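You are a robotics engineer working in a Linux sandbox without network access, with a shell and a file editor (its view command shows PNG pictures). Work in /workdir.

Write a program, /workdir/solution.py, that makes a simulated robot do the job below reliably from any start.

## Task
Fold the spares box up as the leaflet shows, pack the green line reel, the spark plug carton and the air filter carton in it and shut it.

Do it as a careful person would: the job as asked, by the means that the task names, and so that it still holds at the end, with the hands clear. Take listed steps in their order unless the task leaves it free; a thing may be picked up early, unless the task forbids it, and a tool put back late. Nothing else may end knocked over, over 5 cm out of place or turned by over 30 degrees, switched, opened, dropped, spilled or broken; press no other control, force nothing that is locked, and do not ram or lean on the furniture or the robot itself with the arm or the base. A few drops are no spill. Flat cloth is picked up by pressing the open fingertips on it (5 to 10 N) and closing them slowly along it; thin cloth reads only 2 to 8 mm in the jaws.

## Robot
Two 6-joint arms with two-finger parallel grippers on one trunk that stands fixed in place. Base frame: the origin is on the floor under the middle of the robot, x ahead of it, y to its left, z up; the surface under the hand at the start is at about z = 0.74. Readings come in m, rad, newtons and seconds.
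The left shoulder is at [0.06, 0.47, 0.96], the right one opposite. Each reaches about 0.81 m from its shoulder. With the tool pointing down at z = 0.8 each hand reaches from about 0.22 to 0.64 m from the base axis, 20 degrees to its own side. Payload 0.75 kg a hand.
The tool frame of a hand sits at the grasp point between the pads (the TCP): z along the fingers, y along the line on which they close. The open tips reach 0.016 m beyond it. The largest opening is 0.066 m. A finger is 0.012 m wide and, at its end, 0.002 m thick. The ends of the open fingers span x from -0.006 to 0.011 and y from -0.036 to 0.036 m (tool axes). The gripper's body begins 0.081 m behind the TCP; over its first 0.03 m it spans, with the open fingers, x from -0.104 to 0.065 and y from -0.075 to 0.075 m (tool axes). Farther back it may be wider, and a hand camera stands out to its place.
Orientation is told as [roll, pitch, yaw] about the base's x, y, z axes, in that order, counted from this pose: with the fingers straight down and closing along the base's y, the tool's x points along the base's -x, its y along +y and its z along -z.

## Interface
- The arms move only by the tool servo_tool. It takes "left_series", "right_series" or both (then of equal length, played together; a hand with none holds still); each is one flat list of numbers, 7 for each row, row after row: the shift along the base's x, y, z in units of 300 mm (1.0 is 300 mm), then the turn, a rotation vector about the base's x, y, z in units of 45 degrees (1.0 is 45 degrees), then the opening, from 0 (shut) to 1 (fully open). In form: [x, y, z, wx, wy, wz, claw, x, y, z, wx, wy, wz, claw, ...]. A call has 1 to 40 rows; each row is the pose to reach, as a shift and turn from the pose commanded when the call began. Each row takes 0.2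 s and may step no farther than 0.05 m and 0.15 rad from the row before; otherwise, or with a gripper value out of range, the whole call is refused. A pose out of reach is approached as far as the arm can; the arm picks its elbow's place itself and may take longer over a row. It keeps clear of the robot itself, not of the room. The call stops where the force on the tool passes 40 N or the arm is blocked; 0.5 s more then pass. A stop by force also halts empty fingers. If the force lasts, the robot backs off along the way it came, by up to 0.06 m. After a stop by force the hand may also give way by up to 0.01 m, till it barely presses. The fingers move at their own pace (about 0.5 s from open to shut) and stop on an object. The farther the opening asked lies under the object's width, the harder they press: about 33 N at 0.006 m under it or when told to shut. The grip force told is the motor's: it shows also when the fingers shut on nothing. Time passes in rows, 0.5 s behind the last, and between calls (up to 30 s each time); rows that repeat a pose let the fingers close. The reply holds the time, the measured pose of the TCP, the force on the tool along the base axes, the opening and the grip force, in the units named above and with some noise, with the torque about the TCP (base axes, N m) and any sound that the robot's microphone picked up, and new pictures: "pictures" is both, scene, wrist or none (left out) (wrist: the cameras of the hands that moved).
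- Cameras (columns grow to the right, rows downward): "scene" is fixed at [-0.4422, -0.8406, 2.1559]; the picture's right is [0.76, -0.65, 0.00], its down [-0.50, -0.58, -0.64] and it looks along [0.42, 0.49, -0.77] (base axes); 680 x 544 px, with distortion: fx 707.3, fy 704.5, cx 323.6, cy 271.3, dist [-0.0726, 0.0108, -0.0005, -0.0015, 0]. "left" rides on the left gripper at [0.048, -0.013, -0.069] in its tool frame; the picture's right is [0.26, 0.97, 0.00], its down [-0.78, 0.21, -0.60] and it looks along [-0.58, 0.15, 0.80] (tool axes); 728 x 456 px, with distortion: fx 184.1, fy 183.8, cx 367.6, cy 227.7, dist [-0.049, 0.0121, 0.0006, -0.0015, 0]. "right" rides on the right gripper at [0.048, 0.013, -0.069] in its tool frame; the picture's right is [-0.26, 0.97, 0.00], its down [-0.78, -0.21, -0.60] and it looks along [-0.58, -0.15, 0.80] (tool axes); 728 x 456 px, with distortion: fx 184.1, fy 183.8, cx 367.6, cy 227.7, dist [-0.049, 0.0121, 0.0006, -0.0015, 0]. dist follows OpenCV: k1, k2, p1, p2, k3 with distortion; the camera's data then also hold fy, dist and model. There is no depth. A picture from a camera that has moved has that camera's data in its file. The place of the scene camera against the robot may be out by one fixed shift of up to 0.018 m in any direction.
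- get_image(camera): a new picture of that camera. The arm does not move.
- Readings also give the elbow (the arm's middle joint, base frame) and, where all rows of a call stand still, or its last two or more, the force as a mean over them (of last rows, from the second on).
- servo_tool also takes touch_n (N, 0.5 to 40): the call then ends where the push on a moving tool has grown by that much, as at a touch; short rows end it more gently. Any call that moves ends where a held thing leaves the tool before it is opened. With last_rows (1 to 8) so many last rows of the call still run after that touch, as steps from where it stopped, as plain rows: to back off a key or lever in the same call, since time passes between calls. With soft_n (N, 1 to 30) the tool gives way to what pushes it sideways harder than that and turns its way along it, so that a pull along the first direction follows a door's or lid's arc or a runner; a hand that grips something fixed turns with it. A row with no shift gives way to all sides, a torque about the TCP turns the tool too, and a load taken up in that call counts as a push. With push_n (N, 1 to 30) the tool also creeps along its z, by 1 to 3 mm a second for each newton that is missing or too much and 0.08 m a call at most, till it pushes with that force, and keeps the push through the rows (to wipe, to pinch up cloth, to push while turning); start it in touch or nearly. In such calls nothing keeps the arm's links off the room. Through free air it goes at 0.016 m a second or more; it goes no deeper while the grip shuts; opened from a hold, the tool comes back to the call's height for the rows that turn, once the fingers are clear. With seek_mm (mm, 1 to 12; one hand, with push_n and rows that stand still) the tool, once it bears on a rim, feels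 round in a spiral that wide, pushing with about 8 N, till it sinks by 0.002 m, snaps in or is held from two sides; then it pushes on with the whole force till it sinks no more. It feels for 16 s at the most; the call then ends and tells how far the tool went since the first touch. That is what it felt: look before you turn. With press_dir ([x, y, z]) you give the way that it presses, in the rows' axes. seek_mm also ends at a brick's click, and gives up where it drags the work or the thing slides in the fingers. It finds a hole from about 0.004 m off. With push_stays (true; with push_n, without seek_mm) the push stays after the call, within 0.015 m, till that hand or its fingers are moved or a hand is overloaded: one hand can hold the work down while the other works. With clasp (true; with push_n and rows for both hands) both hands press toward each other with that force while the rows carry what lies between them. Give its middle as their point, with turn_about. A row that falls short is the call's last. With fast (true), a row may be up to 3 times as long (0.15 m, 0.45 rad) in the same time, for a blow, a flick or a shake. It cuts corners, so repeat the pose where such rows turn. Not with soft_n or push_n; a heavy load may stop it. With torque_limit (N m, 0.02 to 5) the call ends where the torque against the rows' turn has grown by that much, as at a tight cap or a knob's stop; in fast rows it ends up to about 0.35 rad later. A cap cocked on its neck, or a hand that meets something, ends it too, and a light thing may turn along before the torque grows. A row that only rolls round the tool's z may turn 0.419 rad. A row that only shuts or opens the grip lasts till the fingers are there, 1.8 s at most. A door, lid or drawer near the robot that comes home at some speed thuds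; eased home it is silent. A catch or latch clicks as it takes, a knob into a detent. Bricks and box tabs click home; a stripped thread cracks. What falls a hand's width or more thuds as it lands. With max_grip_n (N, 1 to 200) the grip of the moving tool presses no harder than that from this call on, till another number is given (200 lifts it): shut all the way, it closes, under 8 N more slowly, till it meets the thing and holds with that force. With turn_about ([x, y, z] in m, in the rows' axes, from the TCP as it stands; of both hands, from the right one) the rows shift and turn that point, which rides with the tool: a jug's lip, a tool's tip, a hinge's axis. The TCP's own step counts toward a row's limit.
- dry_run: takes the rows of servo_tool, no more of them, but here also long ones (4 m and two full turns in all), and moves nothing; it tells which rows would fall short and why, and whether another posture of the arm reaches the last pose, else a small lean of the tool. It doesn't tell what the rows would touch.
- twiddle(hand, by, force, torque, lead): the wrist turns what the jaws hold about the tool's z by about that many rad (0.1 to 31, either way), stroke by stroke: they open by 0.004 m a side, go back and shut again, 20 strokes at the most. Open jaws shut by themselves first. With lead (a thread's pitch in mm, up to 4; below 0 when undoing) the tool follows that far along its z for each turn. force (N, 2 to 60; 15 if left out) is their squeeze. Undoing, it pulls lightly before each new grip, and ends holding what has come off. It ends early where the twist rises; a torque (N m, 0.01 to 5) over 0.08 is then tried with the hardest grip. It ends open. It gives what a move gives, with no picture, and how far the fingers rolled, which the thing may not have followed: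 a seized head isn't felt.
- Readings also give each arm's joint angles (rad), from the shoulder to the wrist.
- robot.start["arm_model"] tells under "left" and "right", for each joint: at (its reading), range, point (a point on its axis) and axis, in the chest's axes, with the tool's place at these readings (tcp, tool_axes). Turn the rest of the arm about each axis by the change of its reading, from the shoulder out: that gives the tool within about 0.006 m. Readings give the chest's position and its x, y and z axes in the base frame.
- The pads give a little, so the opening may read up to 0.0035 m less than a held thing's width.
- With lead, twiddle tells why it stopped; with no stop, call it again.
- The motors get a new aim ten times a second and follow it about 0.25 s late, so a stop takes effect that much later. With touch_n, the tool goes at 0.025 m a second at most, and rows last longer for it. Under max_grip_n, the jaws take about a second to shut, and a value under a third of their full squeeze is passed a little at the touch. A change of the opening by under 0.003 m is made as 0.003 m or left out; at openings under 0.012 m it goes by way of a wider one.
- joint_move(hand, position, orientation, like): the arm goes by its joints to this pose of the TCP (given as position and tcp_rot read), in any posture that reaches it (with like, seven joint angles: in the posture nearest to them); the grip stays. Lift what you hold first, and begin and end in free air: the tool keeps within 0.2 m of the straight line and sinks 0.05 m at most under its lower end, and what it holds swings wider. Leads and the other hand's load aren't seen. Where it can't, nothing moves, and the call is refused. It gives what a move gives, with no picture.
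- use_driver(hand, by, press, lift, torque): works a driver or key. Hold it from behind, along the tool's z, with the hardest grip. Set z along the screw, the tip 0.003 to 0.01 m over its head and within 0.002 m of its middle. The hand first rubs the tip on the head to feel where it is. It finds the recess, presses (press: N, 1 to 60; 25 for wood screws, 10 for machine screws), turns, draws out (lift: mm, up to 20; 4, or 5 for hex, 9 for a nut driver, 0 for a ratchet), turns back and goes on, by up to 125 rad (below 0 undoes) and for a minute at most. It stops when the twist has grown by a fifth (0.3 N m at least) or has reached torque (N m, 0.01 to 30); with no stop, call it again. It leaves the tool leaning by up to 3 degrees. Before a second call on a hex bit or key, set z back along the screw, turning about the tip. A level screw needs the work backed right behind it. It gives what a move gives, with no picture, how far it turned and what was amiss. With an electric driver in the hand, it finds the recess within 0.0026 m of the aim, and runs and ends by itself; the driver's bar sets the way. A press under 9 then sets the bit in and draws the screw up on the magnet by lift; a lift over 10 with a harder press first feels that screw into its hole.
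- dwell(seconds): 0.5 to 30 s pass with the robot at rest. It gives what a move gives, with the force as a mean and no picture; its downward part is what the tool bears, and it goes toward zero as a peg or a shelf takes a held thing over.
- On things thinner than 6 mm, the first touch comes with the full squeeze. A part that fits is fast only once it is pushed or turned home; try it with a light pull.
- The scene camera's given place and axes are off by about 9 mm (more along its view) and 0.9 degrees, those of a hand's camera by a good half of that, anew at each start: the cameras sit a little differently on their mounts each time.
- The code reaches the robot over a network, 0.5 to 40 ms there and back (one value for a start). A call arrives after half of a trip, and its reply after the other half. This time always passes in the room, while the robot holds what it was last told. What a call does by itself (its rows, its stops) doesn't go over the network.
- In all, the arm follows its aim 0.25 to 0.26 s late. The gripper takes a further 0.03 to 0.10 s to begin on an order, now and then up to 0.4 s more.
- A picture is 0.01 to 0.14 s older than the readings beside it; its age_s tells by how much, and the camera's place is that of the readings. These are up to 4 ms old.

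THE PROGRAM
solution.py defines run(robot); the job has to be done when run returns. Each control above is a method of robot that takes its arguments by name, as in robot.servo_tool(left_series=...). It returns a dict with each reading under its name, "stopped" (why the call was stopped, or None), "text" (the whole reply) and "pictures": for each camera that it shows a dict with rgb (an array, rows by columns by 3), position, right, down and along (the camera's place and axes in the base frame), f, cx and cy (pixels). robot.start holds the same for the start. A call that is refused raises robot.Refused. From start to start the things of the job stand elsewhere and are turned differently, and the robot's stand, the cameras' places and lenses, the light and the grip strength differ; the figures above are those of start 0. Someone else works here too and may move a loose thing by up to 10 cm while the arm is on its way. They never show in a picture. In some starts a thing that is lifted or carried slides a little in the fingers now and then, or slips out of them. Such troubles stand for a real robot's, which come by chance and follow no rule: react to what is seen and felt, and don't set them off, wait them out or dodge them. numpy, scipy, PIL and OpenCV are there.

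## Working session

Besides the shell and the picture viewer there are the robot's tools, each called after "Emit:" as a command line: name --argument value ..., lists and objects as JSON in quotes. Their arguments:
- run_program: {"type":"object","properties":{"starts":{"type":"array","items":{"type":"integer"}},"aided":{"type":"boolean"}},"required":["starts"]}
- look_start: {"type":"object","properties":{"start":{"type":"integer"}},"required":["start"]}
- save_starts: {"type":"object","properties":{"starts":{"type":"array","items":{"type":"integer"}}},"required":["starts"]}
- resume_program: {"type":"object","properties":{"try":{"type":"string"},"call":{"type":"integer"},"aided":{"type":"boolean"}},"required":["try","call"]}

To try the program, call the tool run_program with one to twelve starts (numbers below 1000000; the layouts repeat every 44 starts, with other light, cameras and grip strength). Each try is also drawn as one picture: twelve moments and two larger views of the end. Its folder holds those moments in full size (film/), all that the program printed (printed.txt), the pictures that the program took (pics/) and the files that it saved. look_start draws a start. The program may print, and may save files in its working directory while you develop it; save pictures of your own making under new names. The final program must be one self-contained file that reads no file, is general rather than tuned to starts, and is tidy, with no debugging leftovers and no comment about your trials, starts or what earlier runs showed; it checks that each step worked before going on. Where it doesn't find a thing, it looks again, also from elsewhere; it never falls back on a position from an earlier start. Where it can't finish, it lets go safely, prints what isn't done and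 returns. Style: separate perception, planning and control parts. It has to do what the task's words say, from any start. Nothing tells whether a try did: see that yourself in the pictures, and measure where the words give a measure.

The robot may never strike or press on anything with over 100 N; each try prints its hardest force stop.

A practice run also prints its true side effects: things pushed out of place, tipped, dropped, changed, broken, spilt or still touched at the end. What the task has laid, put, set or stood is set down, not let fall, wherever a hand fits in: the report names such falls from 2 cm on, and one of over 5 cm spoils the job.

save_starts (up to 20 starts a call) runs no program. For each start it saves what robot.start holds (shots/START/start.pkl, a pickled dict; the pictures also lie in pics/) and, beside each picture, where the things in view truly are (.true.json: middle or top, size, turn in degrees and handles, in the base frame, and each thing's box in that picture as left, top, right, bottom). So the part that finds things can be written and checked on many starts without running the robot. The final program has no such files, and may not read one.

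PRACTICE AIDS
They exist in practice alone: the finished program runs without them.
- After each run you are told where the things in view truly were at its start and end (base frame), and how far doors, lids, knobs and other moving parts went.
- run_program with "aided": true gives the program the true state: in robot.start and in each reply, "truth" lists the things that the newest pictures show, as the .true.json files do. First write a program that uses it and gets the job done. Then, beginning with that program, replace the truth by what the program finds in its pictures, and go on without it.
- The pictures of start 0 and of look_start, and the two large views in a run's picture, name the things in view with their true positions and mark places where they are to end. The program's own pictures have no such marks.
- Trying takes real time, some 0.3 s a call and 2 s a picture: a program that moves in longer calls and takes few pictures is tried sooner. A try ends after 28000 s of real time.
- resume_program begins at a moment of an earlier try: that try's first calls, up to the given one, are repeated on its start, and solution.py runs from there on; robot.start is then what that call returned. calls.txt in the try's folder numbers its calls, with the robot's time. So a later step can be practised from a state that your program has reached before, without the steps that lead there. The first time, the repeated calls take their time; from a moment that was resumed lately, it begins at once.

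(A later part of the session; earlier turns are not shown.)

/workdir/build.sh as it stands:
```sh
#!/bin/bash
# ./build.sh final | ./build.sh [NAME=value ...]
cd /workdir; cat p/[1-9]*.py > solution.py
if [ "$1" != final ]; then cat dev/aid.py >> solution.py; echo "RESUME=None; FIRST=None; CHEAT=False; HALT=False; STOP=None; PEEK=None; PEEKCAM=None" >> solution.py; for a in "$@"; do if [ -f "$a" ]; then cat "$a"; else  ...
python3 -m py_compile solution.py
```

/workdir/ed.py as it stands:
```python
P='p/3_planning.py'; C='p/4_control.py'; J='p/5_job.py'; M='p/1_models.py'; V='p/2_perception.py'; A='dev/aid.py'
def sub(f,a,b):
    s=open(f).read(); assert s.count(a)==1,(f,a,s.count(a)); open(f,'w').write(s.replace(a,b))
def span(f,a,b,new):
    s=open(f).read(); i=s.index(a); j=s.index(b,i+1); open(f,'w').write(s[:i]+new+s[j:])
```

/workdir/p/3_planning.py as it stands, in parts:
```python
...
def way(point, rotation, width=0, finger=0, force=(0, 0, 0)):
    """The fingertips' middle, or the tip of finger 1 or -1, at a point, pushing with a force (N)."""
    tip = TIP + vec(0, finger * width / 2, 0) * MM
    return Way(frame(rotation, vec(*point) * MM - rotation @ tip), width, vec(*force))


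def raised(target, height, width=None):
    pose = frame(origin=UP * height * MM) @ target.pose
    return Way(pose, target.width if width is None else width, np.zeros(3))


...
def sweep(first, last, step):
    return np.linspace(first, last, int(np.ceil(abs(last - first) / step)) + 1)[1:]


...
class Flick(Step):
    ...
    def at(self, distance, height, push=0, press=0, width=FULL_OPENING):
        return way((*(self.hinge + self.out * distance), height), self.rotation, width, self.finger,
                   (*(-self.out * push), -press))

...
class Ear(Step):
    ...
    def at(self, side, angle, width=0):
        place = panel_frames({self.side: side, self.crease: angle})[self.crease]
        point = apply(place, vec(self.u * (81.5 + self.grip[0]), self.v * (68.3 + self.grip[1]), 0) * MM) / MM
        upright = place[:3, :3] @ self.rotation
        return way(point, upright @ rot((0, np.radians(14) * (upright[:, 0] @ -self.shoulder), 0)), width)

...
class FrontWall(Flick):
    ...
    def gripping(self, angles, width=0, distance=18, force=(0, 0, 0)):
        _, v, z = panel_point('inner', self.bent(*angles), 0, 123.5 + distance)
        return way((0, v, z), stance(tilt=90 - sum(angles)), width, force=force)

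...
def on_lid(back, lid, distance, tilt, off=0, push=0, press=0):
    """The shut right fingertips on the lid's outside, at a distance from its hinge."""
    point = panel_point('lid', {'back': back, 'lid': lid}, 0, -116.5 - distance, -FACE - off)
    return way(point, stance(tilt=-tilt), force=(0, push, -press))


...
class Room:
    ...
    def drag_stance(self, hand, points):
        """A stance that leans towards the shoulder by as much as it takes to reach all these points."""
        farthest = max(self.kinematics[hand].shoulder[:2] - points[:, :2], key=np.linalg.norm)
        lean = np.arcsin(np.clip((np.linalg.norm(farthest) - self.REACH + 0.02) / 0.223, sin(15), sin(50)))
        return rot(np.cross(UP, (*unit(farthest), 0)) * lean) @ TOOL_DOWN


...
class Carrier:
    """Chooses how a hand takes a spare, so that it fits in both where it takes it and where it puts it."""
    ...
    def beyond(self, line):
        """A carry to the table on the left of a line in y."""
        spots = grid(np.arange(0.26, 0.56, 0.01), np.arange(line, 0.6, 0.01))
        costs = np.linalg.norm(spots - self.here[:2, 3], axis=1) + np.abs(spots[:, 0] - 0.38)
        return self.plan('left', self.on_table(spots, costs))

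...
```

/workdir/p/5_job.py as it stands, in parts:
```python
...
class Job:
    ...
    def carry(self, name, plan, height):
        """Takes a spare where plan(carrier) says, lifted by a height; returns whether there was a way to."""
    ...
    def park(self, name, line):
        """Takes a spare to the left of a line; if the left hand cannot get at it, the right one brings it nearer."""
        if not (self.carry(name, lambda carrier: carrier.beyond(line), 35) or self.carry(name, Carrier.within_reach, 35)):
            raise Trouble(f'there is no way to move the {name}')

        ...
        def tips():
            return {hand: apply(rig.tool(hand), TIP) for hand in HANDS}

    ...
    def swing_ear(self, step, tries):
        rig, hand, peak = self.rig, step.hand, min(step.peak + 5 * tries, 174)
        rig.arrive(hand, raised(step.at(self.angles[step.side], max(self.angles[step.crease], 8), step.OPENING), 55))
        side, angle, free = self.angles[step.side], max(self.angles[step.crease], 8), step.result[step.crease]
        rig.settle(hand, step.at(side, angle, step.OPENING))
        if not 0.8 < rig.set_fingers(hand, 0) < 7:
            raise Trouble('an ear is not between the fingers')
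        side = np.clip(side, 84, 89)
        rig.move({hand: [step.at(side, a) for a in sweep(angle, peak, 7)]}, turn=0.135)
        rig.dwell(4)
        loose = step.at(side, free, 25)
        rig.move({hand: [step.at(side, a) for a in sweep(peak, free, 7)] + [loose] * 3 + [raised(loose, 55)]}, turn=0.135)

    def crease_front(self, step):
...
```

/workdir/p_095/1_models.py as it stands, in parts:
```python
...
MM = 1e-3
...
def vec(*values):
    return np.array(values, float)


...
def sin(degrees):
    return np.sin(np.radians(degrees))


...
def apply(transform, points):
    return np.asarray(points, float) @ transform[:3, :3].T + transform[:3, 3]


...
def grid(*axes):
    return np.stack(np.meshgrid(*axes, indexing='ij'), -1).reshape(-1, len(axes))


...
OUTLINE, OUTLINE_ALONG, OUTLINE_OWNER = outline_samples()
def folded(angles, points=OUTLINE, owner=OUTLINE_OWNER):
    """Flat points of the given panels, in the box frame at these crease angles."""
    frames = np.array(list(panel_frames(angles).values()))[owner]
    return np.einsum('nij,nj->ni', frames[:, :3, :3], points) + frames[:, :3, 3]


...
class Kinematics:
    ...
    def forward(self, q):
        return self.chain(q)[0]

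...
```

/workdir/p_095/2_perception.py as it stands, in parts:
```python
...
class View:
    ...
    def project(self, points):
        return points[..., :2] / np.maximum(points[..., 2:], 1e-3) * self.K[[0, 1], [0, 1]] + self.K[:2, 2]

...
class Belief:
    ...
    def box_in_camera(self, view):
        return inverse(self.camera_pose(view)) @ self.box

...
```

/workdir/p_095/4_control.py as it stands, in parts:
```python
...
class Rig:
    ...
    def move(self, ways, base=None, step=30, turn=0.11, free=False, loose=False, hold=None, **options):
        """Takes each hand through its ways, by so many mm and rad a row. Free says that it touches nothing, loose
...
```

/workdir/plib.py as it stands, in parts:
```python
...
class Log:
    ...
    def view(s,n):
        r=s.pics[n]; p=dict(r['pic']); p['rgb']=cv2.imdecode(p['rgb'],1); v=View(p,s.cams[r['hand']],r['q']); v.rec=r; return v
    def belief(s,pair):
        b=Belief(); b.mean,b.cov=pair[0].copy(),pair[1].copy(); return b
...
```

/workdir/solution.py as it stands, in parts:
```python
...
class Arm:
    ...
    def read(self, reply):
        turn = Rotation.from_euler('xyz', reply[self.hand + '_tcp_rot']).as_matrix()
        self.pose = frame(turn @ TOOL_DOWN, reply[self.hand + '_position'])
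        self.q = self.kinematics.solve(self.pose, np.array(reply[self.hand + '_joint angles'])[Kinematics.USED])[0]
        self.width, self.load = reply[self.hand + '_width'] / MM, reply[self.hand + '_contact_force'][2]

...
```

```bash
cd /workdir && cat p/1_models.py
```

```text
"""Folds the spares box, packs the three spares in it and shuts it.

The box frame has u across the box, v towards its front wall and z up. Figures that describe the box are in
mm and degrees, frames and everything in the robot's base frame in m and rad.
"""
import re
from collections import namedtuple
from itertools import islice, product

import cv2
import numpy as np
from scipy.optimize import least_squares
from scipy.spatial.transform import Rotation

# ======================================================================================================
# Models: geometry, the blank, the spares and the arms
# ======================================================================================================

MM = 1e-3
UP = np.array([0., 0., 1.])
TABLE = 0.74
HANDS = ('left', 'right')
OWN_SIDE = {'left': 1, 'right': -1}
OTHER = {'left': 'right', 'right': 'left'}


class Trouble(Exception):
    """A step did not go as planned."""


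class Slipped(Trouble):
    """A move ended because something left the fingers."""


def vec(*values):
    return np.array(values, float)


def unit(v):
    return v / np.linalg.norm(v)


def sin(degrees):
    return np.sin(np.radians(degrees))


def cos(degrees):
    return np.cos(np.radians(degrees))


def rot(rotation_vector):
    return cv2.Rodrigues(np.asarray(rotation_vector, float))[0]


def rotvec(matrix):
    return Rotation.from_matrix(matrix).as_rotvec()


def frame(rotation=np.eye(3), origin=(0, 0, 0)):
    out = np.eye(4)
    out[:3, :3], out[:3, 3] = rotation, origin
    return out


def level_frame(x, y, yaw, z):
    return frame(rot(UP * yaw), (x, y, z))


def apply(transform, points):
    return np.asarray(points, float) @ transform[:3, :3].T + transform[:3, 3]


def inverse(transform):
    return frame(transform[:3, :3].T, -transform[:3, :3].T @ transform[:3, 3])


def turn_about(point, rotation_vector):
    rotation = rot(rotation_vector)
    return frame(rotation, point - rotation @ point)


def mix(a, b, share):
    return a + (b - a) * share


def between(a, b, share):
    turn = rotvec(b[:3, :3] @ a[:3, :3].T)
    return frame(rot(turn * share) @ a[:3, :3], mix(a[:3, 3], b[:3, 3], share))


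def gap(a, b):
    """Distance and angle between two frames."""
    return np.linalg.norm(b[:3, 3] - a[:3, 3]), np.linalg.norm(rotvec(b[:3, :3] @ a[:3, :3].T))


def placed(places, points):
    """Where level points come to lie at each of many places (x, y, yaw): places by points by 2."""
    c, s = np.cos(places[:, 2:]), np.sin(places[:, 2:])
    u, v = points[:, 0], points[:, 1]
    return np.stack([places[:, :1] + c * u - s * v, places[:, 1:2] + s * u + c * v], -1)


def grid(*axes):
    return np.stack(np.meshgrid(*axes, indexing='ij'), -1).reshape(-1, len(axes))


CARD = 2.7
FACE = CARD / 2
Panel = namedtuple('Panel', 'parent crease away outline')


def blank_panels():
    """The flat blank; each panel hangs on its parent by a crease through a point, and extends away from it."""
    def whole(half):
        return half + [(-u, v) for u, v in reversed(half)]

    panels = {
        'base': Panel(None, None, None, whole([(81.5, -71.6), (81.5, 71.6)])),
        'front': Panel('base', (0, 71.6), (0, 1), whole([(83, 71.6), (83, 115.5), (79, 115.5), (79, 116.5)])),
        'top': Panel('front', (0, 116.5), (0, 1), whole([(79, 116.5), (79, 123.5)])),
        'inner': Panel('top', (0, 123.5), (0, 1), whole(
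            [(79, 123.5), (76.5, 165), (62, 165), (60.5, 168), (30.5, 168), (29, 165)])),
        'back': Panel('base', (0, -71.6), (0, -1), whole([(83, -116.5), (83, -71.6)])),
        'lid': Panel('back', (0, -116.5), (0, -1), whole([(79, -249.5), (79, -243), (77, -243), (77, -116.5)])),
        'flap': Panel('lid', (0, -249.5), (0, -1), whole([(61.5, -286.3), (73, -249.5)])),
    }
    for word, s in (('far', 1), ('near', -1)):
        for name, parent, crease, away, outline in (
                ('side', 'base', (81.5, 0), (1, 0), [(81.5, -68.3), (127, -68.3), (127, 68.3), (81.5, 68.3)]),
                ('front ear', word + ' side', (0, 68.3), (0, 1),
                 [(85, 68.3), (126, 68.3), (126, 106), (116, 126.3), (85, 126.3)]),
                ('back ear', word + ' side', (0, -68.3), (0, -1),
                 [(85, -120.3), (116, -120.3), (126, -100), (126, -68.3), (85, -68.3)]),
                ('wing', 'lid', (77, 0), (1, 0),
                 [(77, -243), (115, -228), (115, -162), (107.5, -147), (98.5, -135), (88, -126), (77, -122)])):
            panels[f'{word} {name}'] = Panel(parent, (s * crease[0], crease[1]), (s * away[0], away[1]),
                                             [(s * u, v) for u, v in outline][::s])
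    return panels


PANELS = blank_panels()
CREASES = list(PANELS)[1:]


def panel_frames(angles):
    """For each panel, the frame that takes its flat coordinates into the box frame at these crease angles."""
    frames = {'base': np.eye(4)}
    for name in CREASES:
        parent, crease, away, _ = PANELS[name]
        axis = vec(away[1], -away[0], 0) * np.radians(angles.get(name, 0))
        frames[name] = frames[parent] @ turn_about(vec(*crease, 0) * MM, axis)
    return frames


def panel_point(name, angles, u, v, height=0):
    return apply(panel_frames(angles)[name], vec(u, v, height) * MM) / MM


def hangs_on(name, creases):
    return name is not None and (name in creases or hangs_on(PANELS[name].parent, creases))


def outline_samples(spacing=4.):
    """Points along every panel's outline (flat), the outline's direction there and the panel's index."""
    points, along, owner = [], [], []
    for index, panel in enumerate(PANELS.values()):
        corners = np.array(panel.outline, float)
        for a, b in zip(corners, np.roll(corners, -1, 0)):
            count = int(np.linalg.norm(b - a) / spacing)
            points += [[*(a + (b - a) * (k + .5) / count), 0] for k in range(count)]
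            along += [[*unit(b - a), 0]] * count
            owner += [index] * count
    return np.array(points) * MM, np.array(along), np.array(owner)


OUTLINE, OUTLINE_ALONG, OUTLINE_OWNER = outline_samples()


def folded(angles, points=OUTLINE, owner=OUTLINE_OWNER):
    """Flat points of the given panels, in the box frame at these crease angles."""
    frames = np.array(list(panel_frames(angles).values()))[owner]
    return np.einsum('nij,nj->ni', frames[:, :3, :3], points) + frames[:, :3, 3]


REEL, PLUG, FILTER = 'green line reel', 'spark plug carton', 'air filter carton'
SIZES = {REEL: (48, 48, 18), PLUG: (66, 19, 19), FILTER: (50, 38, 17)}


def spare_hull(name):
    """Points round a spare's lower and upper rim, about the middle of its underside."""
    length, width, height = np.array(SIZES[name]) * MM
    if name == REEL:
        rim = np.c_[cos(np.arange(0, 360, 10)), sin(np.arange(0, 360, 10))]
    else:
        rim = grid(np.linspace(-1, 1, 15), np.linspace(-1, 1, 9))
        rim = rim[np.abs(rim).max(1) == 1]
    return np.array([(*point, z) for z in (0, height) for point in rim * (length / 2, width / 2)])


TOOL_DOWN = np.diag([-1., 1., -1.])
TIP = vec(4.2, 0, 16) * MM
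WRIST = vec(0, 0, -207) * MM
FULL_OPENING = 66


class Kinematics:
    """One arm's six turning joints, from the model that the robot tells."""

    USED = [0, 1, 3, 4, 5, 6]
    STIFFNESS = vec(90, 330, 230, 50, 120, 10)

    def __init__(self, start, hand):
        model = start['arm_model'][hand]
        chest = frame(np.array(start['chest axes'], float).T, start['chest position'])
        self.home = np.array(model['at'], float)[self.USED]
        self.limits = np.array(model['range'], float)[self.USED]
        self.points = apply(chest, np.array(model['point'], float)[self.USED])
        self.axes = np.array([chest[:3, :3] @ unit(np.array(model['axis'][i], float)) for i in self.USED])
        u, _, vt = np.linalg.svd(np.array(model['tool_axes'], float).T)
        self.tool = chest @ frame(u @ vt, model['tcp'])
        self.roll_sense = np.sign(self.axes[5] @ self.tool[:3, 2])
        self.shoulder = vec(*self.points[0, :2], self.points[1, 2])

    def chain(self, q):
        """The tool's pose, and each joint's point and axis."""
        place, points, axes = np.eye(4), [], []
        for point, axis, change in zip(self.points, self.axes, q - self.home):
            points.append(apply(place, point))
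            axes.append(place[:3, :3] @ axis)
            place = place @ turn_about(point, axis * change)
        return place @ self.tool, np.array(points), np.array(axes)

    def forward(self, q):
        return self.chain(q)[0]

    def jacobian(self, q, point=(0, 0, 0)):
        pose, points, axes = self.chain(q)
        return pose, np.r_[np.cross(axes, apply(pose, point) - points).T, axes.T]

    def solve(self, target, q):
        """Joint angles near q for the pose, and the distance by which they miss it."""
        for _ in range(40):
            pose, jacobian = self.jacobian(q)
            error = np.r_[target[:3, 3] - pose[:3, 3], rotvec(target[:3, :3] @ pose[:3, :3].T)]
            if np.abs(error).max() < 1e-5:
                break
            step = np.linalg.solve(jacobian.T @ jacobian + 1e-5 * np.eye(6), jacobian.T @ error)
            q = np.clip(q + step / max(1., np.abs(step).max() / 0.4), *self.limits.T)
        return q, np.linalg.norm(error[:3]) + 0.1 * np.linalg.norm(error[3:])

    def posture(self, target, q):
        """Like solve, for a pose that may be turned far about the fingers' axis."""
        across = target[:3, :3].T @ self.forward(q)[:3, :3]
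        roll = np.arctan2(across[1, 0] - across[0, 1], across[0, 0] + across[1, 1]) - self.roll_sense * q[5]
        q = self.solve(target @ frame(rot(UP * roll)), np.r_[q[:5], 0])[0]
        q[5] = (q[5] - self.roll_sense * roll + np.pi) % (2 * np.pi) - np.pi
        return self.solve(target, np.clip(q, *self.limits.T))

    def wind_up(self, q, force):
        """How far the soft joints must be aimed beyond q for the fingertips to push with this force."""
        return self.jacobian(q, TIP)[1][:3].T @ force / self.STIFFNESS

    def push(self, q, aim):
        """The force with which the fingertips push when the joints stay short of their aim."""
        return np.linalg.lstsq(np.array([self.wind_up(q, axis) for axis in np.eye(3)]).T, aim - q, rcond=None)[0]


FINGER_SPHERES = 10


def hand_spheres(pose, width):
    """The hand's bulk as rows of x, y, z and radius, the fingers first."""
    spheres = [(x, s * (width / 2 + y), z, r) for x, y, z, r in
               ((4, 1, 13, 3), (4, 4, 0, 7), (2, 8, -20, 12), (0, 13, -42, 17), (0, 14, -65, 18)) for s in (1, -1)]
    spheres += [(x, s * y, -95, r) for x, y, r in ((0, 60, 20), (15, 32, 18), (-15, 32, 18)) for s in (1, -1)]
    spheres += [(18, 0, -95, 18), (-18, 0, -95, 18), (55, 0, -78, 18), (-45, 0, -125, 15), (-80, 0, -122, 30),
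                (0, 0, -130, 32), (0, 0, -170, 30), (0, 0, -207, 32)]
    spheres = np.array(spheres) * MM
    return np.c_[apply(pose, spheres[:, :3]), spheres[:, 3]]


def arm_spheres(kinematics, q, width):
    pose, points, _ = kinematics.chain(q)
    forearm = points[4] + np.linspace(0.12, 1, 7)[:, None] * (points[2] - points[4])
    return np.r_[hand_spheres(pose, width), np.c_[forearm, np.full(7, 0.028)]]


def as_spheres(points):
    return np.c_[points, np.zeros(len(points))]


def clearance(a, b):
    return (np.linalg.norm(a[:, None, :3] - b[:, :3], axis=2) - a[:, None, 3] - b[:, 3]).min()
```

```bash
cd /workdir && cat p/2_perception.py
```

```text
# ======================================================================================================
# Perception: the hands' cameras, the box, the table and the spares
# ======================================================================================================

class View:
    """One picture of a hand's camera, undistorted, with the arm's joint readings and with colour cues."""

    def __init__(self, picture, camera, q):
        self.camera, self.q = camera, q
        self.K = np.array([[picture['f'], 0, picture['cx']], [0, picture['fy'], picture['cy']], [0, 0, 1.]])
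        rgb = cv2.undistort(np.ascontiguousarray(picture['rgb']), self.K, np.array(picture['dist'], float))
        self.size = rgb.shape[:2]
        self.colour = cv2.GaussianBlur(rgb.astype(np.float32), (0, 0), 0.7)
        logs = np.log(self.colour + 4)
        self.light = self.colour.max(-1)
        self.red, self.blue = logs[..., 0] - logs[..., 1], logs[..., 2] - logs[..., 1]
        if camera.table_tint is None:
            greenish = (np.abs(self.red + 0.25) < 0.18) & (np.abs(self.blue + 0.15) < 0.25) & (self.light > 60)
            camera.table_tint = [np.median(cue[greenish]) for cue in (self.red, self.blue, self.light)]
        red, blue, light = camera.table_tint
        self.table = ((self.red < 0.55 * red) & (self.red > red - 0.22) & (np.abs(self.blue - blue) < 0.17)
                      & (self.light > 0.35 * light))
        self.card = (self.red > 0.3 * red) & (self.red < red + 0.7) & (self.blue < blue + 0.1) & (self.light > 45)
        self.evidence = self.card.astype(np.float32) - self.table

    def edge_costs(self):
        """For each pixel, how badly a border between two surfaces would fit there; 0 on the fingers and the like."""
        logs = np.log(self.colour + 15)
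        contrast = np.minimum(np.hypot(cv2.Sobel(logs, -1, 1, 0), cv2.Sobel(logs, -1, 0, 1)).max(-1), 1)
        known = cv2.morphologyEx(np.abs(self.evidence), cv2.MORPH_CLOSE, np.ones((5, 5)))
        return cv2.erode(known, np.ones((3, 3))) * (0.6 - 2 * cv2.dilate(contrast, np.ones((2, 2))))

    def pose(self, joint_error):
        return self.camera.kinematics.forward(self.q + joint_error) @ self.camera.mount

    def project(self, points):
        return points[..., :2] / np.maximum(points[..., 2:], 1e-3) * self.K[[0, 1], [0, 1]] + self.K[:2, 2]

    def on_level(self, pose, pixels, height):
        """Where the pixels' rays meet a level plane; rays that never do land far away."""
        xy = (np.asarray(pixels, float) - self.K[:2, 2]) / self.K[[0, 1], [0, 1]]
        rays = np.concatenate([xy, np.ones_like(xy[..., :1])], -1) @ pose[:3, :3].T
        return pose[:2, 3] + rays[..., :2] * (height - pose[2, 3]) / np.minimum(rays[..., 2:], -1e-3)

    def inside(self, pixels, margin=0):
        return np.all((pixels >= margin) & (pixels < vec(*self.size[::-1]) - 1 - margin), -1)


def sample(image, pixels):
    """The image at a two-dimensional array of pixels; 0 outside."""
    pixels = np.clip(pixels, -9, 9999).astype(np.float32)
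    return cv2.remap(image.astype(np.float32, copy=False), pixels[..., 0], pixels[..., 1], cv2.INTER_LINEAR)


def normals(pixels, ahead):
    tangent = ahead - pixels
    return tangent[:, ::-1] * (1, -1) / (np.linalg.norm(tangent, axis=1, keepdims=True) + 1e-9)


def find_borders(pixels, normal, reach, inside, outside, cue):
    """Along each normal, the offset of the nearest step from one mask to another, placed where the cue has
    fallen half way; and whether there is one."""
    steps = np.arange(-reach - 3, reach + 3.1, 0.5)
    inside, outside, cue = (sample(image, pixels[:, None] + normal[:, None] * steps[:, None])
                            for image in (inside, outside, cue))
    middle = (cue[:, :-13] + cue[:, 13:]) / 2
    before, after = cue[:, 6:-7] - middle, cue[:, 7:-6] - middle
    good = (inside[:, :-13] > 0.5) & (outside[:, 13:] > 0.5) & (before >= 0) & (after < 0)
    offset = steps[6:-7] + 0.5 * before / np.maximum(before - after, 1e-3)
    best = np.arange(len(good)), np.argmin(np.where(good, np.abs(offset), 1e3), 1)
    return offset[best], good[best]


def robust_step(residual, jacobian, scale, state, trust=1.):
    """One reweighted Gauss-Newton step and its covariance, for a state in units of its prior spread."""
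    weight = np.full(len(residual), trust / scale ** 2)
    for _ in range(6):
        normal = (jacobian.T * weight) @ jacobian + np.eye(len(state))
        step = np.linalg.solve(normal, (jacobian.T * weight) @ residual - state)
        weight = trust / scale ** 2 / (1 + ((residual - jacobian @ step) / (0.6 * scale)) ** 2) ** 1.5
    return step, np.linalg.inv(normal)


class Camera:
    """A hand's camera: how it sits on the tool and in what colour it shows the table."""

    # The fingers as the camera sees them (tool x, outward from the pad, tool z), the one on its side first.
    FINGERS = np.array([[(15.4, 8.7, -10), (9.5, 0, 15.4), (-0.9, -0.1, 15.4), (-7.2, 1.4, -10)],
                        [(14.9, 8.3, -10), (9.3, -0.6, 15.4), (-0.9, -0.5, 15.4), (-8.2, 0.7, -10)]])

    def __init__(self, hand, kinematics, picture, tool):
        self.hand, self.kinematics, self.table_tint = hand, kinematics, None
        u, _, vt = np.linalg.svd(np.array([picture['right'], picture['down'], picture['along']], float).T)
        self.mount = self.told_mount = inverse(tool) @ frame(u @ vt, picture['position'])

    def finger_outlines(self):
        points, along, side = [], [], np.sign(self.told_mount[1, 3])
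        spacings = np.linspace(0, .9, 10), np.linspace(.2, .8, 6), np.linspace(.1, 1, 10)
        for sign, outline in zip((side, -side), self.FINGERS):
            corners = (outline + (0, FULL_OPENING / 2, 0)) * (1, sign, 1) * MM
            for a, b, shares in zip(corners, corners[1:], spacings):
                points += [a + (b - a) * share for share in shares]
                along += [unit(b - a)] * len(shares)
        return np.array(points), np.array(along)

    def calibrate(self, views):
        """Corrects the mount by where the fully open fingers show; they are what is dark in all the views.
        Returns the share of their outline that fits."""
        points, along = self.finger_outlines()
        light = np.max([view.light for view in views], 0)

        def mount(x):
            return frame(self.told_mount[:3, :3] @ rot(x[3:] * 0.01), self.told_mount[:3, 3] + x[:3] * 4 * MM)

        def seen(x, points):
            return views[0].project(apply(inverse(mount(x)), points))

        def fit(x, dark):
            for reach in (24, 16, 10, 6, 3, 2, 2):
                pixels = seen(x, points)
                normal = normals(pixels, seen(x, points + along * 1e-4))
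                middle = np.repeat(pixels.reshape(2, -1, 2).mean(1), len(pixels) // 2, 0)
                normal *= np.sign(np.sum((pixels - middle) * normal, 1, keepdims=True))
                offset, found = find_borders(pixels, normal, reach, dark, ~dark, -light)
                jacobian = np.stack([np.sum((seen(x + d, points) - pixels) * normal, 1) / 1e-3
                                     for d in np.eye(6) * 1e-3], 1)
                step, _ = robust_step(offset[found], jacobian[found], max(0.7, reach / 3), x)
                x = x + step
            return np.mean(found & (np.abs(offset - jacobian @ step) < 0.7)), x

        guesses = np.r_[np.zeros((1, 6)), np.eye(3, 6) * 1.5, np.eye(3, 6) * -1.5]
        share, x = max((fit(x, light < level) for level in (105, 85, 125, 65, 150) for x in guesses),
                       key=lambda result: result[0])
        self.mount = mount(x)
        return share


def fill(mask, view, polygon):
    """Draws a polygon given in the camera's frame, as far as it lies before the lens."""
    near, kept = 0.012, []
    for a, b in zip(polygon, np.roll(polygon, -1, 0)):
        if a[2] >= near:
            kept.append(a)
        if (a[2] >= near) != (b[2] >= near):
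            kept.append(a + (b - a) * (near - a[2]) / (b[2] - a[2]))
    if len(kept) > 2:
        cv2.fillPoly(mask, [np.round(view.project(np.array(kept)) * 8).astype(np.int32)], 1, shift=3)


def card_mask(view, box_in_camera, angles):
    mask = np.zeros(view.size, np.uint8)
    for name, place in panel_frames(angles).items():
        outline = np.array(PANELS[name].outline, float)
        for height in (-FACE, FACE):
            fill(mask, view, apply(box_in_camera @ place, np.c_[outline, np.full(len(outline), height)] * MM))
    return mask


def silhouette(view, box_in_camera, angles):
    """The flat points on the card's outer contour, their panels, pixels and outward normals in the picture."""
    def seen(shift):
        return view.project(apply(box_in_camera, folded(angles, OUTLINE + shift)))

    pixels = seen(0)
    normal = normals(pixels, seen(OUTLINE_ALONG * 1e-4))
    normal *= np.sign(np.sum((seen(np.cross(OUTLINE_ALONG, UP) * MM) - pixels) * normal, 1, keepdims=True))
    rise = seen(UP * FACE * MM) - pixels
    face = np.sign(np.sum(rise * normal, 1, keepdims=True))
    points, pixels = OUTLINE + face * UP * FACE * MM, pixels + face * rise
    beyond = sample(card_mask(view, box_in_camera, angles), pixels[:, None] + normal[:, None] * vec(2.5, 4)[:, None])
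    keep = view.inside(pixels, 5) & (apply(box_in_camera, folded(angles))[:, 2] > 0.02) & (beyond.max(1) < 0.3)
    return points[keep], OUTLINE_OWNER[keep], pixels[keep], normal[keep]


class Belief:
    """A Kalman filter over the box's place, its crease angles and the errors of the arms' joint readings.

    A reading's error has a lasting part, and play that is new at each look."""

    PLACE, ANGLES = np.arange(3), np.arange(3, 17)
    OFFSET = {'left': np.arange(17, 23), 'right': np.arange(23, 29)}
    PLAY = {'left': np.arange(29, 35), 'right': np.arange(35, 41)}
    OFFSET_SPREAD = vec(15, 12, 12, 35, 35, 35) * 1e-3
    PLAY_SPREAD = vec(3, 3, 4, 8, 8, 8) * 1e-3

    def __init__(self):
        self.mean = np.zeros(41)
        self.cov = np.diag(np.r_[0.02, 0.02, 0.1, np.full(14, 0.7), np.tile(self.OFFSET_SPREAD, 2),
                                 np.tile(self.PLAY_SPREAD, 2)] ** 2)

    def copy(self):
        other = Belief()
        other.mean, other.cov = self.mean.copy(), self.cov.copy()
        return other

    @property
    def place(self):
        return self.mean[self.PLACE]

    @property
    def box(self):
        return level_frame(*self.place, TABLE + FACE * MM)

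    @property
    def angles(self):
        return dict(zip(CREASES, self.mean[self.ANGLES]))

    def joint_error(self, hand):
        return self.mean[self.OFFSET[hand]] + self.mean[self.PLAY[hand]]

    def camera_pose(self, view):
        return view.pose(self.joint_error(view.camera.hand))

    def box_in_camera(self, view):
        return inverse(self.camera_pose(view)) @ self.box

    def reset(self, index, mean, spread):
        self.mean[index] = mean
        self.cov[index], self.cov[:, index] = 0, 0
        self.cov[index, index] = np.square(spread)

    def expect_place(self, place):
        self.reset(self.PLACE, place, (0.015, 0.015, 0.08))

    def expect_angles(self, angles, spread=4.):
        for name, angle in angles.items():
            self.reset(self.ANGLES[CREASES.index(name)], angle, spread)

    def unsettle(self):
        """A hand has touched the box, which may have shifted and flexed."""
        self.expect_place(self.place)
        self.cov[self.ANGLES, self.ANGLES] += np.where(self.mean[self.ANGLES] > 8, 2., 0.5) ** 2

    def fit(self, view, unknown=()):
        """Takes in the contour of the card against the table, leaving out what hangs on unknown creases.
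        Returns how many contour points agree."""
        hand = view.camera.hand
        self.reset(self.PLAY[hand], 0, self.PLAY_SPREAD)
        prior, root = self.mean, np.linalg.cholesky(self.cov)
        left_out = np.array([hangs_on(name, unknown) for name in PANELS])
        cue, x = view.colour[..., 0] - view.colour[..., 1], np.zeros(len(prior))
        for reach in (32, 24, 16, 10, 6, 4, 3, 2):
            points, owner, pixels, normal = silhouette(view, self.box_in_camera(view), self.angles)
            if len(points) < 10:
                self.mean = prior
                return 0
            offset, found = find_borders(pixels, normal, reach, view.card, view.table, cue)
            found &= ~left_out[owner]
            jacobian = self.contour_jacobian(view, points[found], owner[found], normal[found]) @ root
            step, spread = robust_step(offset[found], jacobian, max(1., reach / 3), x, trust=0.3)
            x = x + step
            self.mean = prior + root @ x
        self.cov = root @ spread @ root.T + np.diag(np.diag(self.cov)) * 1e-6
        return int(np.sum(np.abs(offset[found] - jacobian @ step) < 1))

    def contour_jacobian(self, view, points, owner, normal):
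        def outward(belief):
            pixels = view.project(apply(belief.box_in_camera(view), folded(belief.angles, points, owner)))
            return np.sum(pixels * normal, 1)

        hand, start = view.camera.hand, outward(self)
        jacobian = np.zeros((len(points), len(self.mean)))
        for index in np.r_[self.PLACE, self.ANGLES, self.OFFSET[hand]]:
            other = self.copy()
            other.mean[index] += 1e-5
            jacobian[:, index] = (outward(other) - start) / 1e-5
        jacobian[:, self.PLAY[hand]] = jacobian[:, self.OFFSET[hand]]
        return jacobian

    def contradiction(self, view):
        """The share of the card's expected area in which the picture plainly shows the table."""
        mask = cv2.erode(card_mask(view, self.box_in_camera(view), self.angles), np.ones((7, 7))) > 0
        return view.table[mask].sum() / (np.abs(view.evidence[mask]).sum() + 500)


def search_box(belief, views, places):
    """Of the places (x, y, yaw), a few distinct ones at which the card and the table around it are seen best."""
    angles = belief.angles
    centres = np.array([[*np.mean(panel.outline, 0), 0] for panel in PANELS.values()]) * MM
    on_card = folded(angles, (0.75 * OUTLINE + 0.25 * centres[OUTLINE_OWNER]))[::6]
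    rim = folded(angles)
    rim, outward = rim[::4], np.cross(OUTLINE_ALONG, UP)[::4]
    around = rim + outward * 12 * MM
    around = around[np.linalg.norm(around[:, None, :2] - rim[:, :2], axis=2).min(1) > 11 * MM] * (1, 1, 0)
    flat = cv2.convexHull((rim[:, :2] / MM).astype(np.float32))
    around = around[[cv2.pointPolygonTest(flat, tuple(point[:2] / MM), True) < 0 for point in around]]
    points, weights = np.r_[on_card, around], np.r_[np.ones(len(on_card)), np.full(len(around), -2.)]
    scores = np.zeros(len(places))
    for view in views:
        to_camera = inverse(belief.camera_pose(view))
        evidence = cv2.GaussianBlur(view.evidence, (0, 0), 2)
        for part in np.array_split(np.arange(len(places)), len(places) // 4000 + 1):
            heights = np.broadcast_to(points[:, 2:] + TABLE, (len(part), len(points), 1))
            world = np.concatenate([placed(places[part], points), heights], -1)
            scores[part] += sample(evidence, view.project(apply(to_camera, world))) @ weights
    best = []
    for _ in range(6):
        best.append(places[np.argmax(scores)])
        apart = places - best[-1]
        scores[(np.hypot(apart[:, 0], apart[:, 1]) < 0.04) & (np.cos(apart[:, 2]) > cos(20))] = -np.inf
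    return best


def locate_box(belief, views, places):
    """The belief with the box where its contour fits best, and the number of contour points that agree."""
    results = []
    for place in search_box(belief, views, places):
        trial = belief.copy()
        trial.expect_place(place)
        results.append((trial, sum(trial.fit(view) for view in views)))
    return max(results, key=lambda result: result[1])


def flat_map():
    """The flat blank at one pixel a mm, each panel drawn in its number (from 1 on)."""
    image = np.zeros((600, 600), np.uint8)
    for number, panel in enumerate(PANELS.values(), 1):
        cv2.fillPoly(image, [np.round(np.add(panel.outline, 300)).astype(np.int32)], number)
    return image


FLAT_MAP = flat_map()


def cast(rays, box_in_camera, angles, chosen, behind=(0, np.inf)):
    """For each ray the number of the first of the chosen panels that it meets, and at what depth."""
    numbers, depths = behind
    for index, place in enumerate(panel_frames(angles).values()):
        if chosen[index]:
            to_panel = inverse(box_in_camera @ place)
            along = rays @ to_panel[:3, :3].T
            depth = -to_panel[2, 3] / (along[:, 2] + 1e-9)
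            u, v = np.clip((to_panel[:2, 3] + along[:, :2] * depth[:, None]) / MM + 300.5, 0, 599).astype(int).T
            met = (FLAT_MAP[v, u] == index + 1) & (depth > 0) & (depth < depths)
            numbers, depths = np.where(met, index + 1, numbers), np.where(met, depth, depths)
    return numbers, depths


def borders(numbers, angles):
    """Where, in a picture of panel numbers, one sheet meets another. Panels that lie in one plane are one sheet."""
    sheets = {None: 0, 'base': 1}
    for number, name in enumerate(CREASES, 2):
        sheets[name] = sheets[PANELS[name].parent] if abs(angles[name]) < 35 else number
    image = np.array(list(sheets.values()))[numbers]
    return (np.diff(image, axis=0, append=image[-1:]) != 0) | (np.diff(image, axis=1, append=image[:, -1:]) != 0)


class Patch:
    """The part of a picture in which some creases' panels may show, sampled on a grid."""

    def __init__(self, belief, view, options, table):
        self.view, self.moving = view, np.array([hangs_on(name, options[0]) for name in PANELS])
        reached = np.concatenate([folded({**belief.angles, **option})[self.moving[OUTLINE_OWNER]] for option in options])
        reached = view.project(apply(belief.box_in_camera(view), reached))
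        first, last = np.clip([reached.min(0) - 8, reached.max(0) + 8], 0, vec(*view.size[::-1]) - 1)
        columns, rows = (np.arange(a, b + 0.1, 1.5) for a, b in zip(first, last))
        pixels, self.shape = grid(columns, rows).astype(int), (len(columns), len(rows))
        self.evidence, self.shade, self.edge = (image[pixels[:, 1], pixels[:, 0]] for image in (
            view.evidence, np.log(view.light + 15), view.edge_costs()))
        self.over_table = table.rim_distance(view.on_level(belief.camera_pose(view), pixels, TABLE)) > 0.01
        self.rays = np.c_[(pixels - view.K[:2, 2]) / view.K[[0, 1], [0, 1]], np.ones(len(pixels))]

    def misfits(self, belief, options=({},)):
        """For each set of angles, how many samples it fails to explain. Each panel should show as card of an even
        brightness with sharp borders, and what lies beside the panels as table."""
        box, card, totals = belief.box_in_camera(self.view), self.evidence > 0, []
        fixed = cast(self.rays, box, belief.angles, ~self.moving)
        for angles in ({**belief.angles, **option} for option in options):
            numbers = cast(self.rays, box, angles, self.moving, fixed)[0]
            cost = np.where(numbers > 0, self.evidence < 0, card * np.where(self.over_table, 1, 0.3))
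            for number in np.unique(numbers[(numbers > 0) & card]):
                on = (numbers == number) & card
                unevenness = (self.shade[on] - np.median(self.shade[on])) / 0.25
                cost[on] = np.minimum(unevenness ** 2, 0.8) + 0.08 * self.moving[number - 1]
            totals.append(cost.sum() + self.edge[borders(numbers.reshape(self.shape), angles).ravel()].sum())
        return np.array(totals)


def distinct(options, count=5):
    """The first few sets of angles that differ much from each other."""
    chosen = []
    for option in options:
        if all(max(abs(angle - other.get(name, angle)) for name, angle in option.items()) > 10 for other in chosen):
            chosen.append(option)
    return chosen[:count]


def best_outcome(belief, views, options, table, credit):
    """The belief with that set of crease angles which explains the pictures best, and its support.

    The sets are ranked with the box placed by its other panels alone; the best ones are then fitted in full.
    The first set has some credit."""
    probe = belief.copy()
    probe.expect_angles(options[0])
    for view in views:
        probe.fit(view, unknown=options[0])
    patches = [Patch(probe, view, options, table) for view in views]
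    ranking = np.argsort(sum(patch.misfits(probe, options) for patch in patches))
    results = []
    for option in [options[0]] + distinct([options[k] for k in ranking]):
        trial = belief.copy()
        trial.expect_place(probe.place)
        trial.expect_angles(option)
        support = sum(trial.fit(view) for view in views)
        misfit = sum(patch.misfits(trial)[0] for patch in patches)
        results.append((misfit - 7 * support - credit * (not results), trial, support))
    return min(results, key=lambda result: result[0])[1:]


class TableMap:
    """Where the table is, and where other things stand on it."""

    CELL, CORNER, SHAPE = 0.004, vec(0.1, -0.66), (170, 330)

    def __init__(self, belief, views):
        cells = self.CORNER + grid(*(np.arange(n) for n in self.SHAPE)).reshape(*self.SHAPE, 2) * self.CELL
        points = np.dstack([cells, np.full(self.SHAPE, TABLE)])
        green = np.zeros(self.SHAPE, bool)
        for view in views:
            green |= sample(view.table, view.project(apply(inverse(belief.camera_pose(view)), points))) > 0.9
        free = cv2.morphologyEx(green.astype(np.uint8), cv2.MORPH_OPEN, np.ones((3, 3)))
        self.draw(free, apply(belief.box, folded(belief.angles)), 3)
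        _, labels, stats, _ = cv2.connectedComponentsWithStats(free)
        self.free = (labels == 1 + np.argmax(stats[1:, cv2.CC_STAT_AREA])).astype(np.uint8)
        self.top = cv2.fillConvexPoly(np.zeros_like(free), cv2.convexHull(cv2.findNonZero(self.free)), 1)
        self.to_rim = self.signed_distance(self.top)
        self.update_obstacles()

    def draw(self, image, points, margin):
        hull = cv2.convexHull(np.round((points[:, :2] - self.CORNER) / self.CELL).astype(np.int32)[:, ::-1].copy())
        cv2.fillConvexPoly(image, hull, 1)
        cv2.polylines(image, [hull], True, 1, 2 * margin)

    def signed_distance(self, mask):
        inside, outside = (cv2.distanceTransform(m.astype(np.uint8), cv2.DIST_L2, 5) for m in (mask > 0, mask == 0))
        return np.minimum(inside - outside, 99) * self.CELL

    def update_obstacles(self):
        taken = cv2.morphologyEx(self.top - self.free * self.top, cv2.MORPH_OPEN, np.ones((5, 5)))
        self.to_obstacle = self.signed_distance(taken == 0)

    def discount(self, spares):
        """The spares are kept track of by themselves, so they are no obstacles of the map."""
        for name, place in spares.items():
            self.draw(self.free, apply(place, spare_hull(name)), 7)
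        self.update_obstacles()

    def look_up(self, distances, points):
        cell = np.clip(np.round((points[..., :2] - self.CORNER) / self.CELL), 0, vec(*distances.shape) - 1).astype(int)
        return distances[cell[..., 0], cell[..., 1]]

    def rim_distance(self, points):
        return self.look_up(self.to_rim, points)

    def obstacle_distance(self, points):
        return self.look_up(self.to_obstacle, points)


def spare_blobs(view, name):
    """The pixels of each patch in the spare's colour, with the print and glare that belong to it."""
    red, blue = view.red - view.camera.table_tint[0], view.blue - view.camera.table_tint[1]
    pale = (view.light > 110) & (red > 0.06) & (blue > np.minimum(0.07, -0.04 - view.camera.table_tint[1]))
    surely, likely = {REEL: ((red < -0.2) & (blue < -0.2), (red < -0.12) & (blue < -0.12)),
                      PLUG: ((blue > 0.33) & (red < 0.1), (blue > 0.22) & (red < 0.2) | pale & (red < 0.3)),
                      FILTER: ((red > 0.55) & (red + blue > 0.55),
                               (red > 0.4) & (red + blue > 0.38) | pale & (blue < 0.25))}[name]
    mask = cv2.morphologyEx(((surely | likely) & (view.light > 45)).astype(np.uint8), cv2.MORPH_OPEN, np.ones((3, 3)))
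    labels = cv2.connectedComponents(cv2.dilate(mask, np.ones((3, 3))))[1] * mask
    seeds = np.bincount(labels[surely], minlength=1)
    return [np.argwhere(labels == label)[:, ::-1] for label in np.flatnonzero(seeds >= 12) if label]


def find_spare(view, pose, name, table, floor=TABLE):
    """The spare's frame and how badly its shape fits (m), or None. Pose is the camera's."""
    hull, to_camera = spare_hull(name), inverse(pose)
    directions = np.c_[cos(np.arange(0, 360, 15)), sin(np.arange(0, 360, 15))]
    results = []
    for pixels in spare_blobs(view, name):
        middle = view.on_level(pose, pixels.mean(0), floor + 0.012)
        if len(pixels) < 60 or table.rim_distance(middle) < 0 or not view.inside(pixels, 2).all():
            continue
        extent = (pixels @ directions.T).max(0) + 0.5
        scale = apply(to_camera, vec(*middle, floor))[2] / view.K[0, 0]

        def misfit(x):
            seen = view.project(apply(to_camera @ level_frame(*x, floor), hull))
            return ((seen @ directions.T).max(0) - extent) * scale

        fits = [least_squares(misfit, (*middle, yaw), loss='soft_l1', f_scale=MM, x_scale=(MM, MM, 0.03))
                for yaw in (np.arange(4) * np.pi / 4 if name != REEL else [0])]
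        best = min(fits, key=lambda fit: fit.cost)
        results.append((level_frame(*best.x, floor), float(np.sqrt(np.mean(best.fun ** 2)))))
    return min(results, key=lambda result: result[1], default=None)


def see_spare(belief, view, name, table):
    """Like find_spare, for a spare that lies on the table or on the floor of the box."""
    sighting = find_spare(view, belief.camera_pose(view), name, table)
    if sighting and np.all(np.abs((inverse(belief.box) @ sighting[0])[:2, 3]) < (0.08, 0.07)):
        return find_spare(view, belief.camera_pose(view), name, table, TABLE + CARD * MM)
    return sighting


def nearest_alike(name, place, earlier):
    """Of the frames that describe a spare equally well, the one turned most like an earlier one."""
    turn = rotvec(place[:3, :3] @ earlier[:3, :3].T)[2]
    turn = 0 if name == REEL else (turn + np.pi / 2) % np.pi - np.pi / 2
    return frame(rot(UP * turn) @ earlier[:3, :3], place[:3, 3])


def track_box(belief, views, table, outcomes, credit):
    """The belief after new pictures. Outcomes are the sets of angles that some creases may have taken meanwhile."""
    for lost in (False, True):
        trial = belief.copy()
        if lost:
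            around = grid(*[np.arange(-0.12, 0.121, 0.012)] * 2, np.radians(np.arange(-42, 43, 6)))
            trial = locate_box(trial, views, trial.place + around)[0]
        if outcomes:
            trial, support = best_outcome(trial, views, outcomes, table, credit)
        else:
            support = sum(trial.fit(view) for view in views)
        if support >= 25 and max(trial.contradiction(view) for view in views) < 0.04:
            return trial
    raise Trouble('the box does not look as expected')
```

```bash
cd /workdir && ./build.sh final && awk 'length>120 {print FILENAME": "FNR": "length": "$0}' p/*.py; python3 -m pyflakes solution.py 2>&1 | head; python3 - <<'E'
import ast,re,collections
src=open('/workdir/solution.py').read(); t=ast.parse(src)
defs=[n.name for n in ast.walk(t) if isinstance(n,(ast.FunctionDef,ast.ClassDef))]
for d in set(defs):
    if len(re.findall(r'\b'+d+r'\b',src))<=defs.count(d) and not d.startswith('__'): print('unused',d)
for c in set(re.findall(r'\b[A-Z][A-Z_]{2,}\b',src)):
    if len(re.findall(r'\b'+c+r'\b',src))<2: print('unused const',c)
for f in ast.walk(t):
    if isinstance(f,ast.FunctionDef):
        names=collections.Counter(n.id for n in ast.walk(f) if isinstance(n,ast.Name) and isinstance(n.ctx,ast.Load))
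        for a in f.args.args:
            if a.arg not in names and a.arg not in('self','cls'): print('unused arg',f.name,a.arg)
        for n in ast.walk(f):
            if isinstance(n,ast.Name) and isinstance(n.ctx,ast.Store) and n.id not in names and n.id!='_': print('unused var',f.name,n.id)
E
```

```text
p/2_perception.py: 355: 121:         reached = np.concatenate([folded({**belief.angles, **option})[self.moving[OUTLINE_OWNER]] for option in options])
p/3_planning.py: 243: 127:         return ([self.gripping((0, 0, 48))] + [self.gripping((0, 0, inner), force=(0, 12, -22)) for inner in sweep(41, 108, 7)]
p/3_planning.py: 338: 121:         return [on_lid(back, lid, 35, 48) for back, lid in ((75, 45), (60, 42), (45, 36))] + [on_lid(45, 36, 70, 48, 15)]
p/3_planning.py: 368: 121:         return [on_lid(back, lid, self.GRIP, np.interp(back, (62, 91), (48, 44)), push=np.interp(back, (49, 70), (0, 2)))
p/4_control.py: 71: 122:         return self.kinematics.forward(np.clip(q + self.sag + self.SLACK * self.heading, lowest + 0.015, highest - 0.015))
p/4_control.py: 104: 124:         factors = {'position': self.POINT, 'tcp_rot': self.TURN, 'contact_force': self.POINT, 'width': 1, 'joint angles': 1}
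p/5_job.py: 71: 124:         anywhere = grid(np.arange(0.26, 0.58, 0.015), np.arange(-0.375, 0.38, 0.015), np.radians(np.arange(-180, 180, 7.5)))
p/5_job.py: 188: 122:         if not (self.carry(name, lambda carrier: carrier.beyond(line), 35) or self.carry(name, Carrier.within_reach, 35)):
p/5_job.py: 203: 122:             self.park(min(names, key=lambda name: np.linalg.norm(self.spares[name][:3, 3] - shoulder)), self.line + 0.015)
p/5_job.py: 210: 121:         stances = {hand: self.room.drag_stance(hand, np.array([apply(box, spot * MM) for box in (rig.belief.box, goal)]))
p/5_job.py: 223: 123:         rig.move({hand: [way(tip / MM, stances[hand], force=pressure)] for hand, tip in tips().items()}, rig.WORLD, step=5)
p/5_job.py: 313: 122:         rig.move({hand: [step.at(side, a) for a in sweep(peak, free, 7)] + [loose] * 3 + [raised(loose, 55)]}, turn=0.135)
python3.13: No module named pyflakes
unused run
unused const MORPH_CLOSE
unused const INTER_LINEAR
unused const CC_STAT_AREA
unused const WRIST
unused arg clear_table tries
unused arg roll_front tries
unused arg raise_back tries
unused arg shut tries
```

```bash
cd /workdir && grep -n WRIST -r p dev *.py --include=*.py | grep -v "^solution" | head -5; python3 - <<'E'
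from ed import *
sub(M,"WRIST = vec(0, 0, -207) * MM\n","")
sub(V,"""        reached = np.concatenate([folded({**belief.angles, **option})[self.moving[OUTLINE_OWNER]] for option in options])
        reached = view.project(apply(belief.box_in_camera(view), reached))
""","""        reached = [folded({**belief.angles, **option})[self.moving[OUTLINE_OWNER]] for option in options]
        reached = view.project(apply(belief.box_in_camera(view), np.concatenate(reached)))
""")
sub(P,"""        return ([self.gripping((0, 0, 48))] + [self.gripping((0, 0, inner), force=(0, 12, -22)) for inner in sweep(41, 108, 7)]
                + [self.gripping((front, 0, 108 - front), force=(0, -6 * sin(front), -5 * sin(front)))
                   for front in sweep(0, 70, 7)])
""","""        turning = [self.gripping((0, 0, inner), force=(0, 12, -22)) for inner in sweep(41, 108, 7)]
        raising = [self.gripping((front, 0, 108 - front), force=(0, -6 * sin(front), -5 * sin(front)))
                   for front in sweep(0, 70, 7)]
        return [self.gripping((0, 0, 48))] + turning + raising
""")
sub(P,"""        return [on_lid(back, lid, 35, 48) for back, lid in ((75, 45), (60, 42), (45, 36))] + [on_lid(45, 36, 70, 48, 15)]
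""","""        easing = [on_lid(back, lid, 35, 48) for back, lid in ((75, 45), (60, 42), (45, 36))]
        return easing + [on_lid(45, 36, 70, 48, 15)]
""")
sub(P,"""        return [on_lid(back, lid, self.GRIP, np.interp(back, (62, 91), (48, 44)), push=np.interp(back, (49, 70), (0, 2)))
                for back, lid in zip(backs, lids)]
""","""        tilts, pushes = np.interp(backs, (62, 91), (48, 44)), np.interp(backs, (49, 70), (0, 2))
        return [on_lid(back, lid, self.GRIP, tilt, push=push)
                for back, lid, tilt, push in zip(backs, lids, tilts, pushes)]
""")
sub(C,"""        return self.kinematics.forward(np.clip(q + self.sag + self.SLACK * self.heading, lowest + 0.015, highest - 0.015))
""","""        beyond = q + self.sag + self.SLACK * self.heading
        return self.kinematics.forward(np.clip(beyond, lowest + 0.015, highest - 0.015))
""")
sub(C,"""        factors = {'position': self.POINT, 'tcp_rot': self.TURN, 'contact_force': self.POINT, 'width': 1, 'joint angles': 1}
""","""        factors = {'position': self.POINT, 'tcp_rot': self.TURN, 'contact_force': self.POINT,
                   'width': 1, 'joint angles': 1}
""")
sub(J,"""        anywhere = grid(np.arange(0.26, 0.58, 0.015), np.arange(-0.375, 0.38, 0.015), np.radians(np.arange(-180, 180, 7.5)))
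""","""        anywhere = grid(np.arange(0.26, 0.58, 0.015), np.arange(-0.375, 0.38, 0.015),
                        np.radians(np.arange(-180, 180, 7.5)))
""")
sub(J,"""        if not (self.carry(name, lambda carrier: carrier.beyond(line), 35) or self.carry(name, Carrier.within_reach, 35)):
""","""        plans = (lambda carrier: carrier.beyond(line)), Carrier.within_reach
        if not any(self.carry(name, plan, 35) for plan in plans):
""")
sub(J,"""            self.park(min(names, key=lambda name: np.linalg.norm(self.spares[name][:3, 3] - shoulder)), self.line + 0.015)
""","""            nearest = min(names, key=lambda name: np.linalg.norm(self.spares[name][:3, 3] - shoulder))
            self.park(nearest, self.line + 0.015)
""")
sub(J,"""        stances = {hand: self.room.drag_stance(hand, np.array([apply(box, spot * MM) for box in (rig.belief.box, goal)]))
                   for hand, spot in spots.items()}
""","""        ends = rig.belief.box, goal
        stances = {hand: self.room.drag_stance(hand, np.array([apply(end, spot * MM) for end in ends]))
                   for hand, spot in spots.items()}
""")
sub(J,"""        rig.move({hand: [way(tip / MM, stances[hand], force=pressure)] for hand, tip in tips().items()}, rig.WORLD, step=5)
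""","""        ways = {hand: [way(tip / MM, stances[hand], force=pressure)] for hand, tip in tips().items()}
        rig.move(ways, rig.WORLD, step=5)
""")
sub(J,"""        loose = step.at(side, free, 25)
        rig.move({hand: [step.at(side, a) for a in sweep(peak, free, 7)] + [loose] * 3 + [raised(loose, 55)]}, turn=0.135)
""","""        easing, loose = [step.at(side, a) for a in sweep(peak, free, 7)], step.at(side, free, 25)
        rig.move({hand: easing + [loose] * 3 + [raised(loose, 55)]}, turn=0.135)
""")
E
awk 'length>120' p/*.py; cat dev/smoke.py | head -30; ./build.sh && python3 dev/smoke.py | tail -5
```

```text
p/1_models.py:202:WRIST = vec(0, 0, -207) * MM
# runs solution.py against a do-nothing robot for a few calls to catch crashes of the dev layer
import pickle,runpy,os,sys,numpy as np
os.makedirs('/tmp/smoke',exist_ok=True); st=pickle.load(open('/workdir/shots/8/start.pkl','rb')); os.chdir('/tmp/smoke')
class R:
    class Refused(Exception): pass
    start=st; n=0
    def __getattr__(s,m):
        def f(**a):
            R.n+=1
            if R.n>8: raise SystemExit
            return {**st,'stopped':None,'text':''}
        return f
try: runpy.run_path('/workdir/solution.py')['run'](R())
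except SystemExit: pass
print('smoke ok',R.n)
8 finding the bo@0 0s  
8 END t=0 pics=2
smoke ok 9
```

```bash
cd /workdir && ./build.sh final && cp -r p p_098 && cp solution.py x/final_098.py; wc -l solution.py
```

```text
2167 solution.py
```

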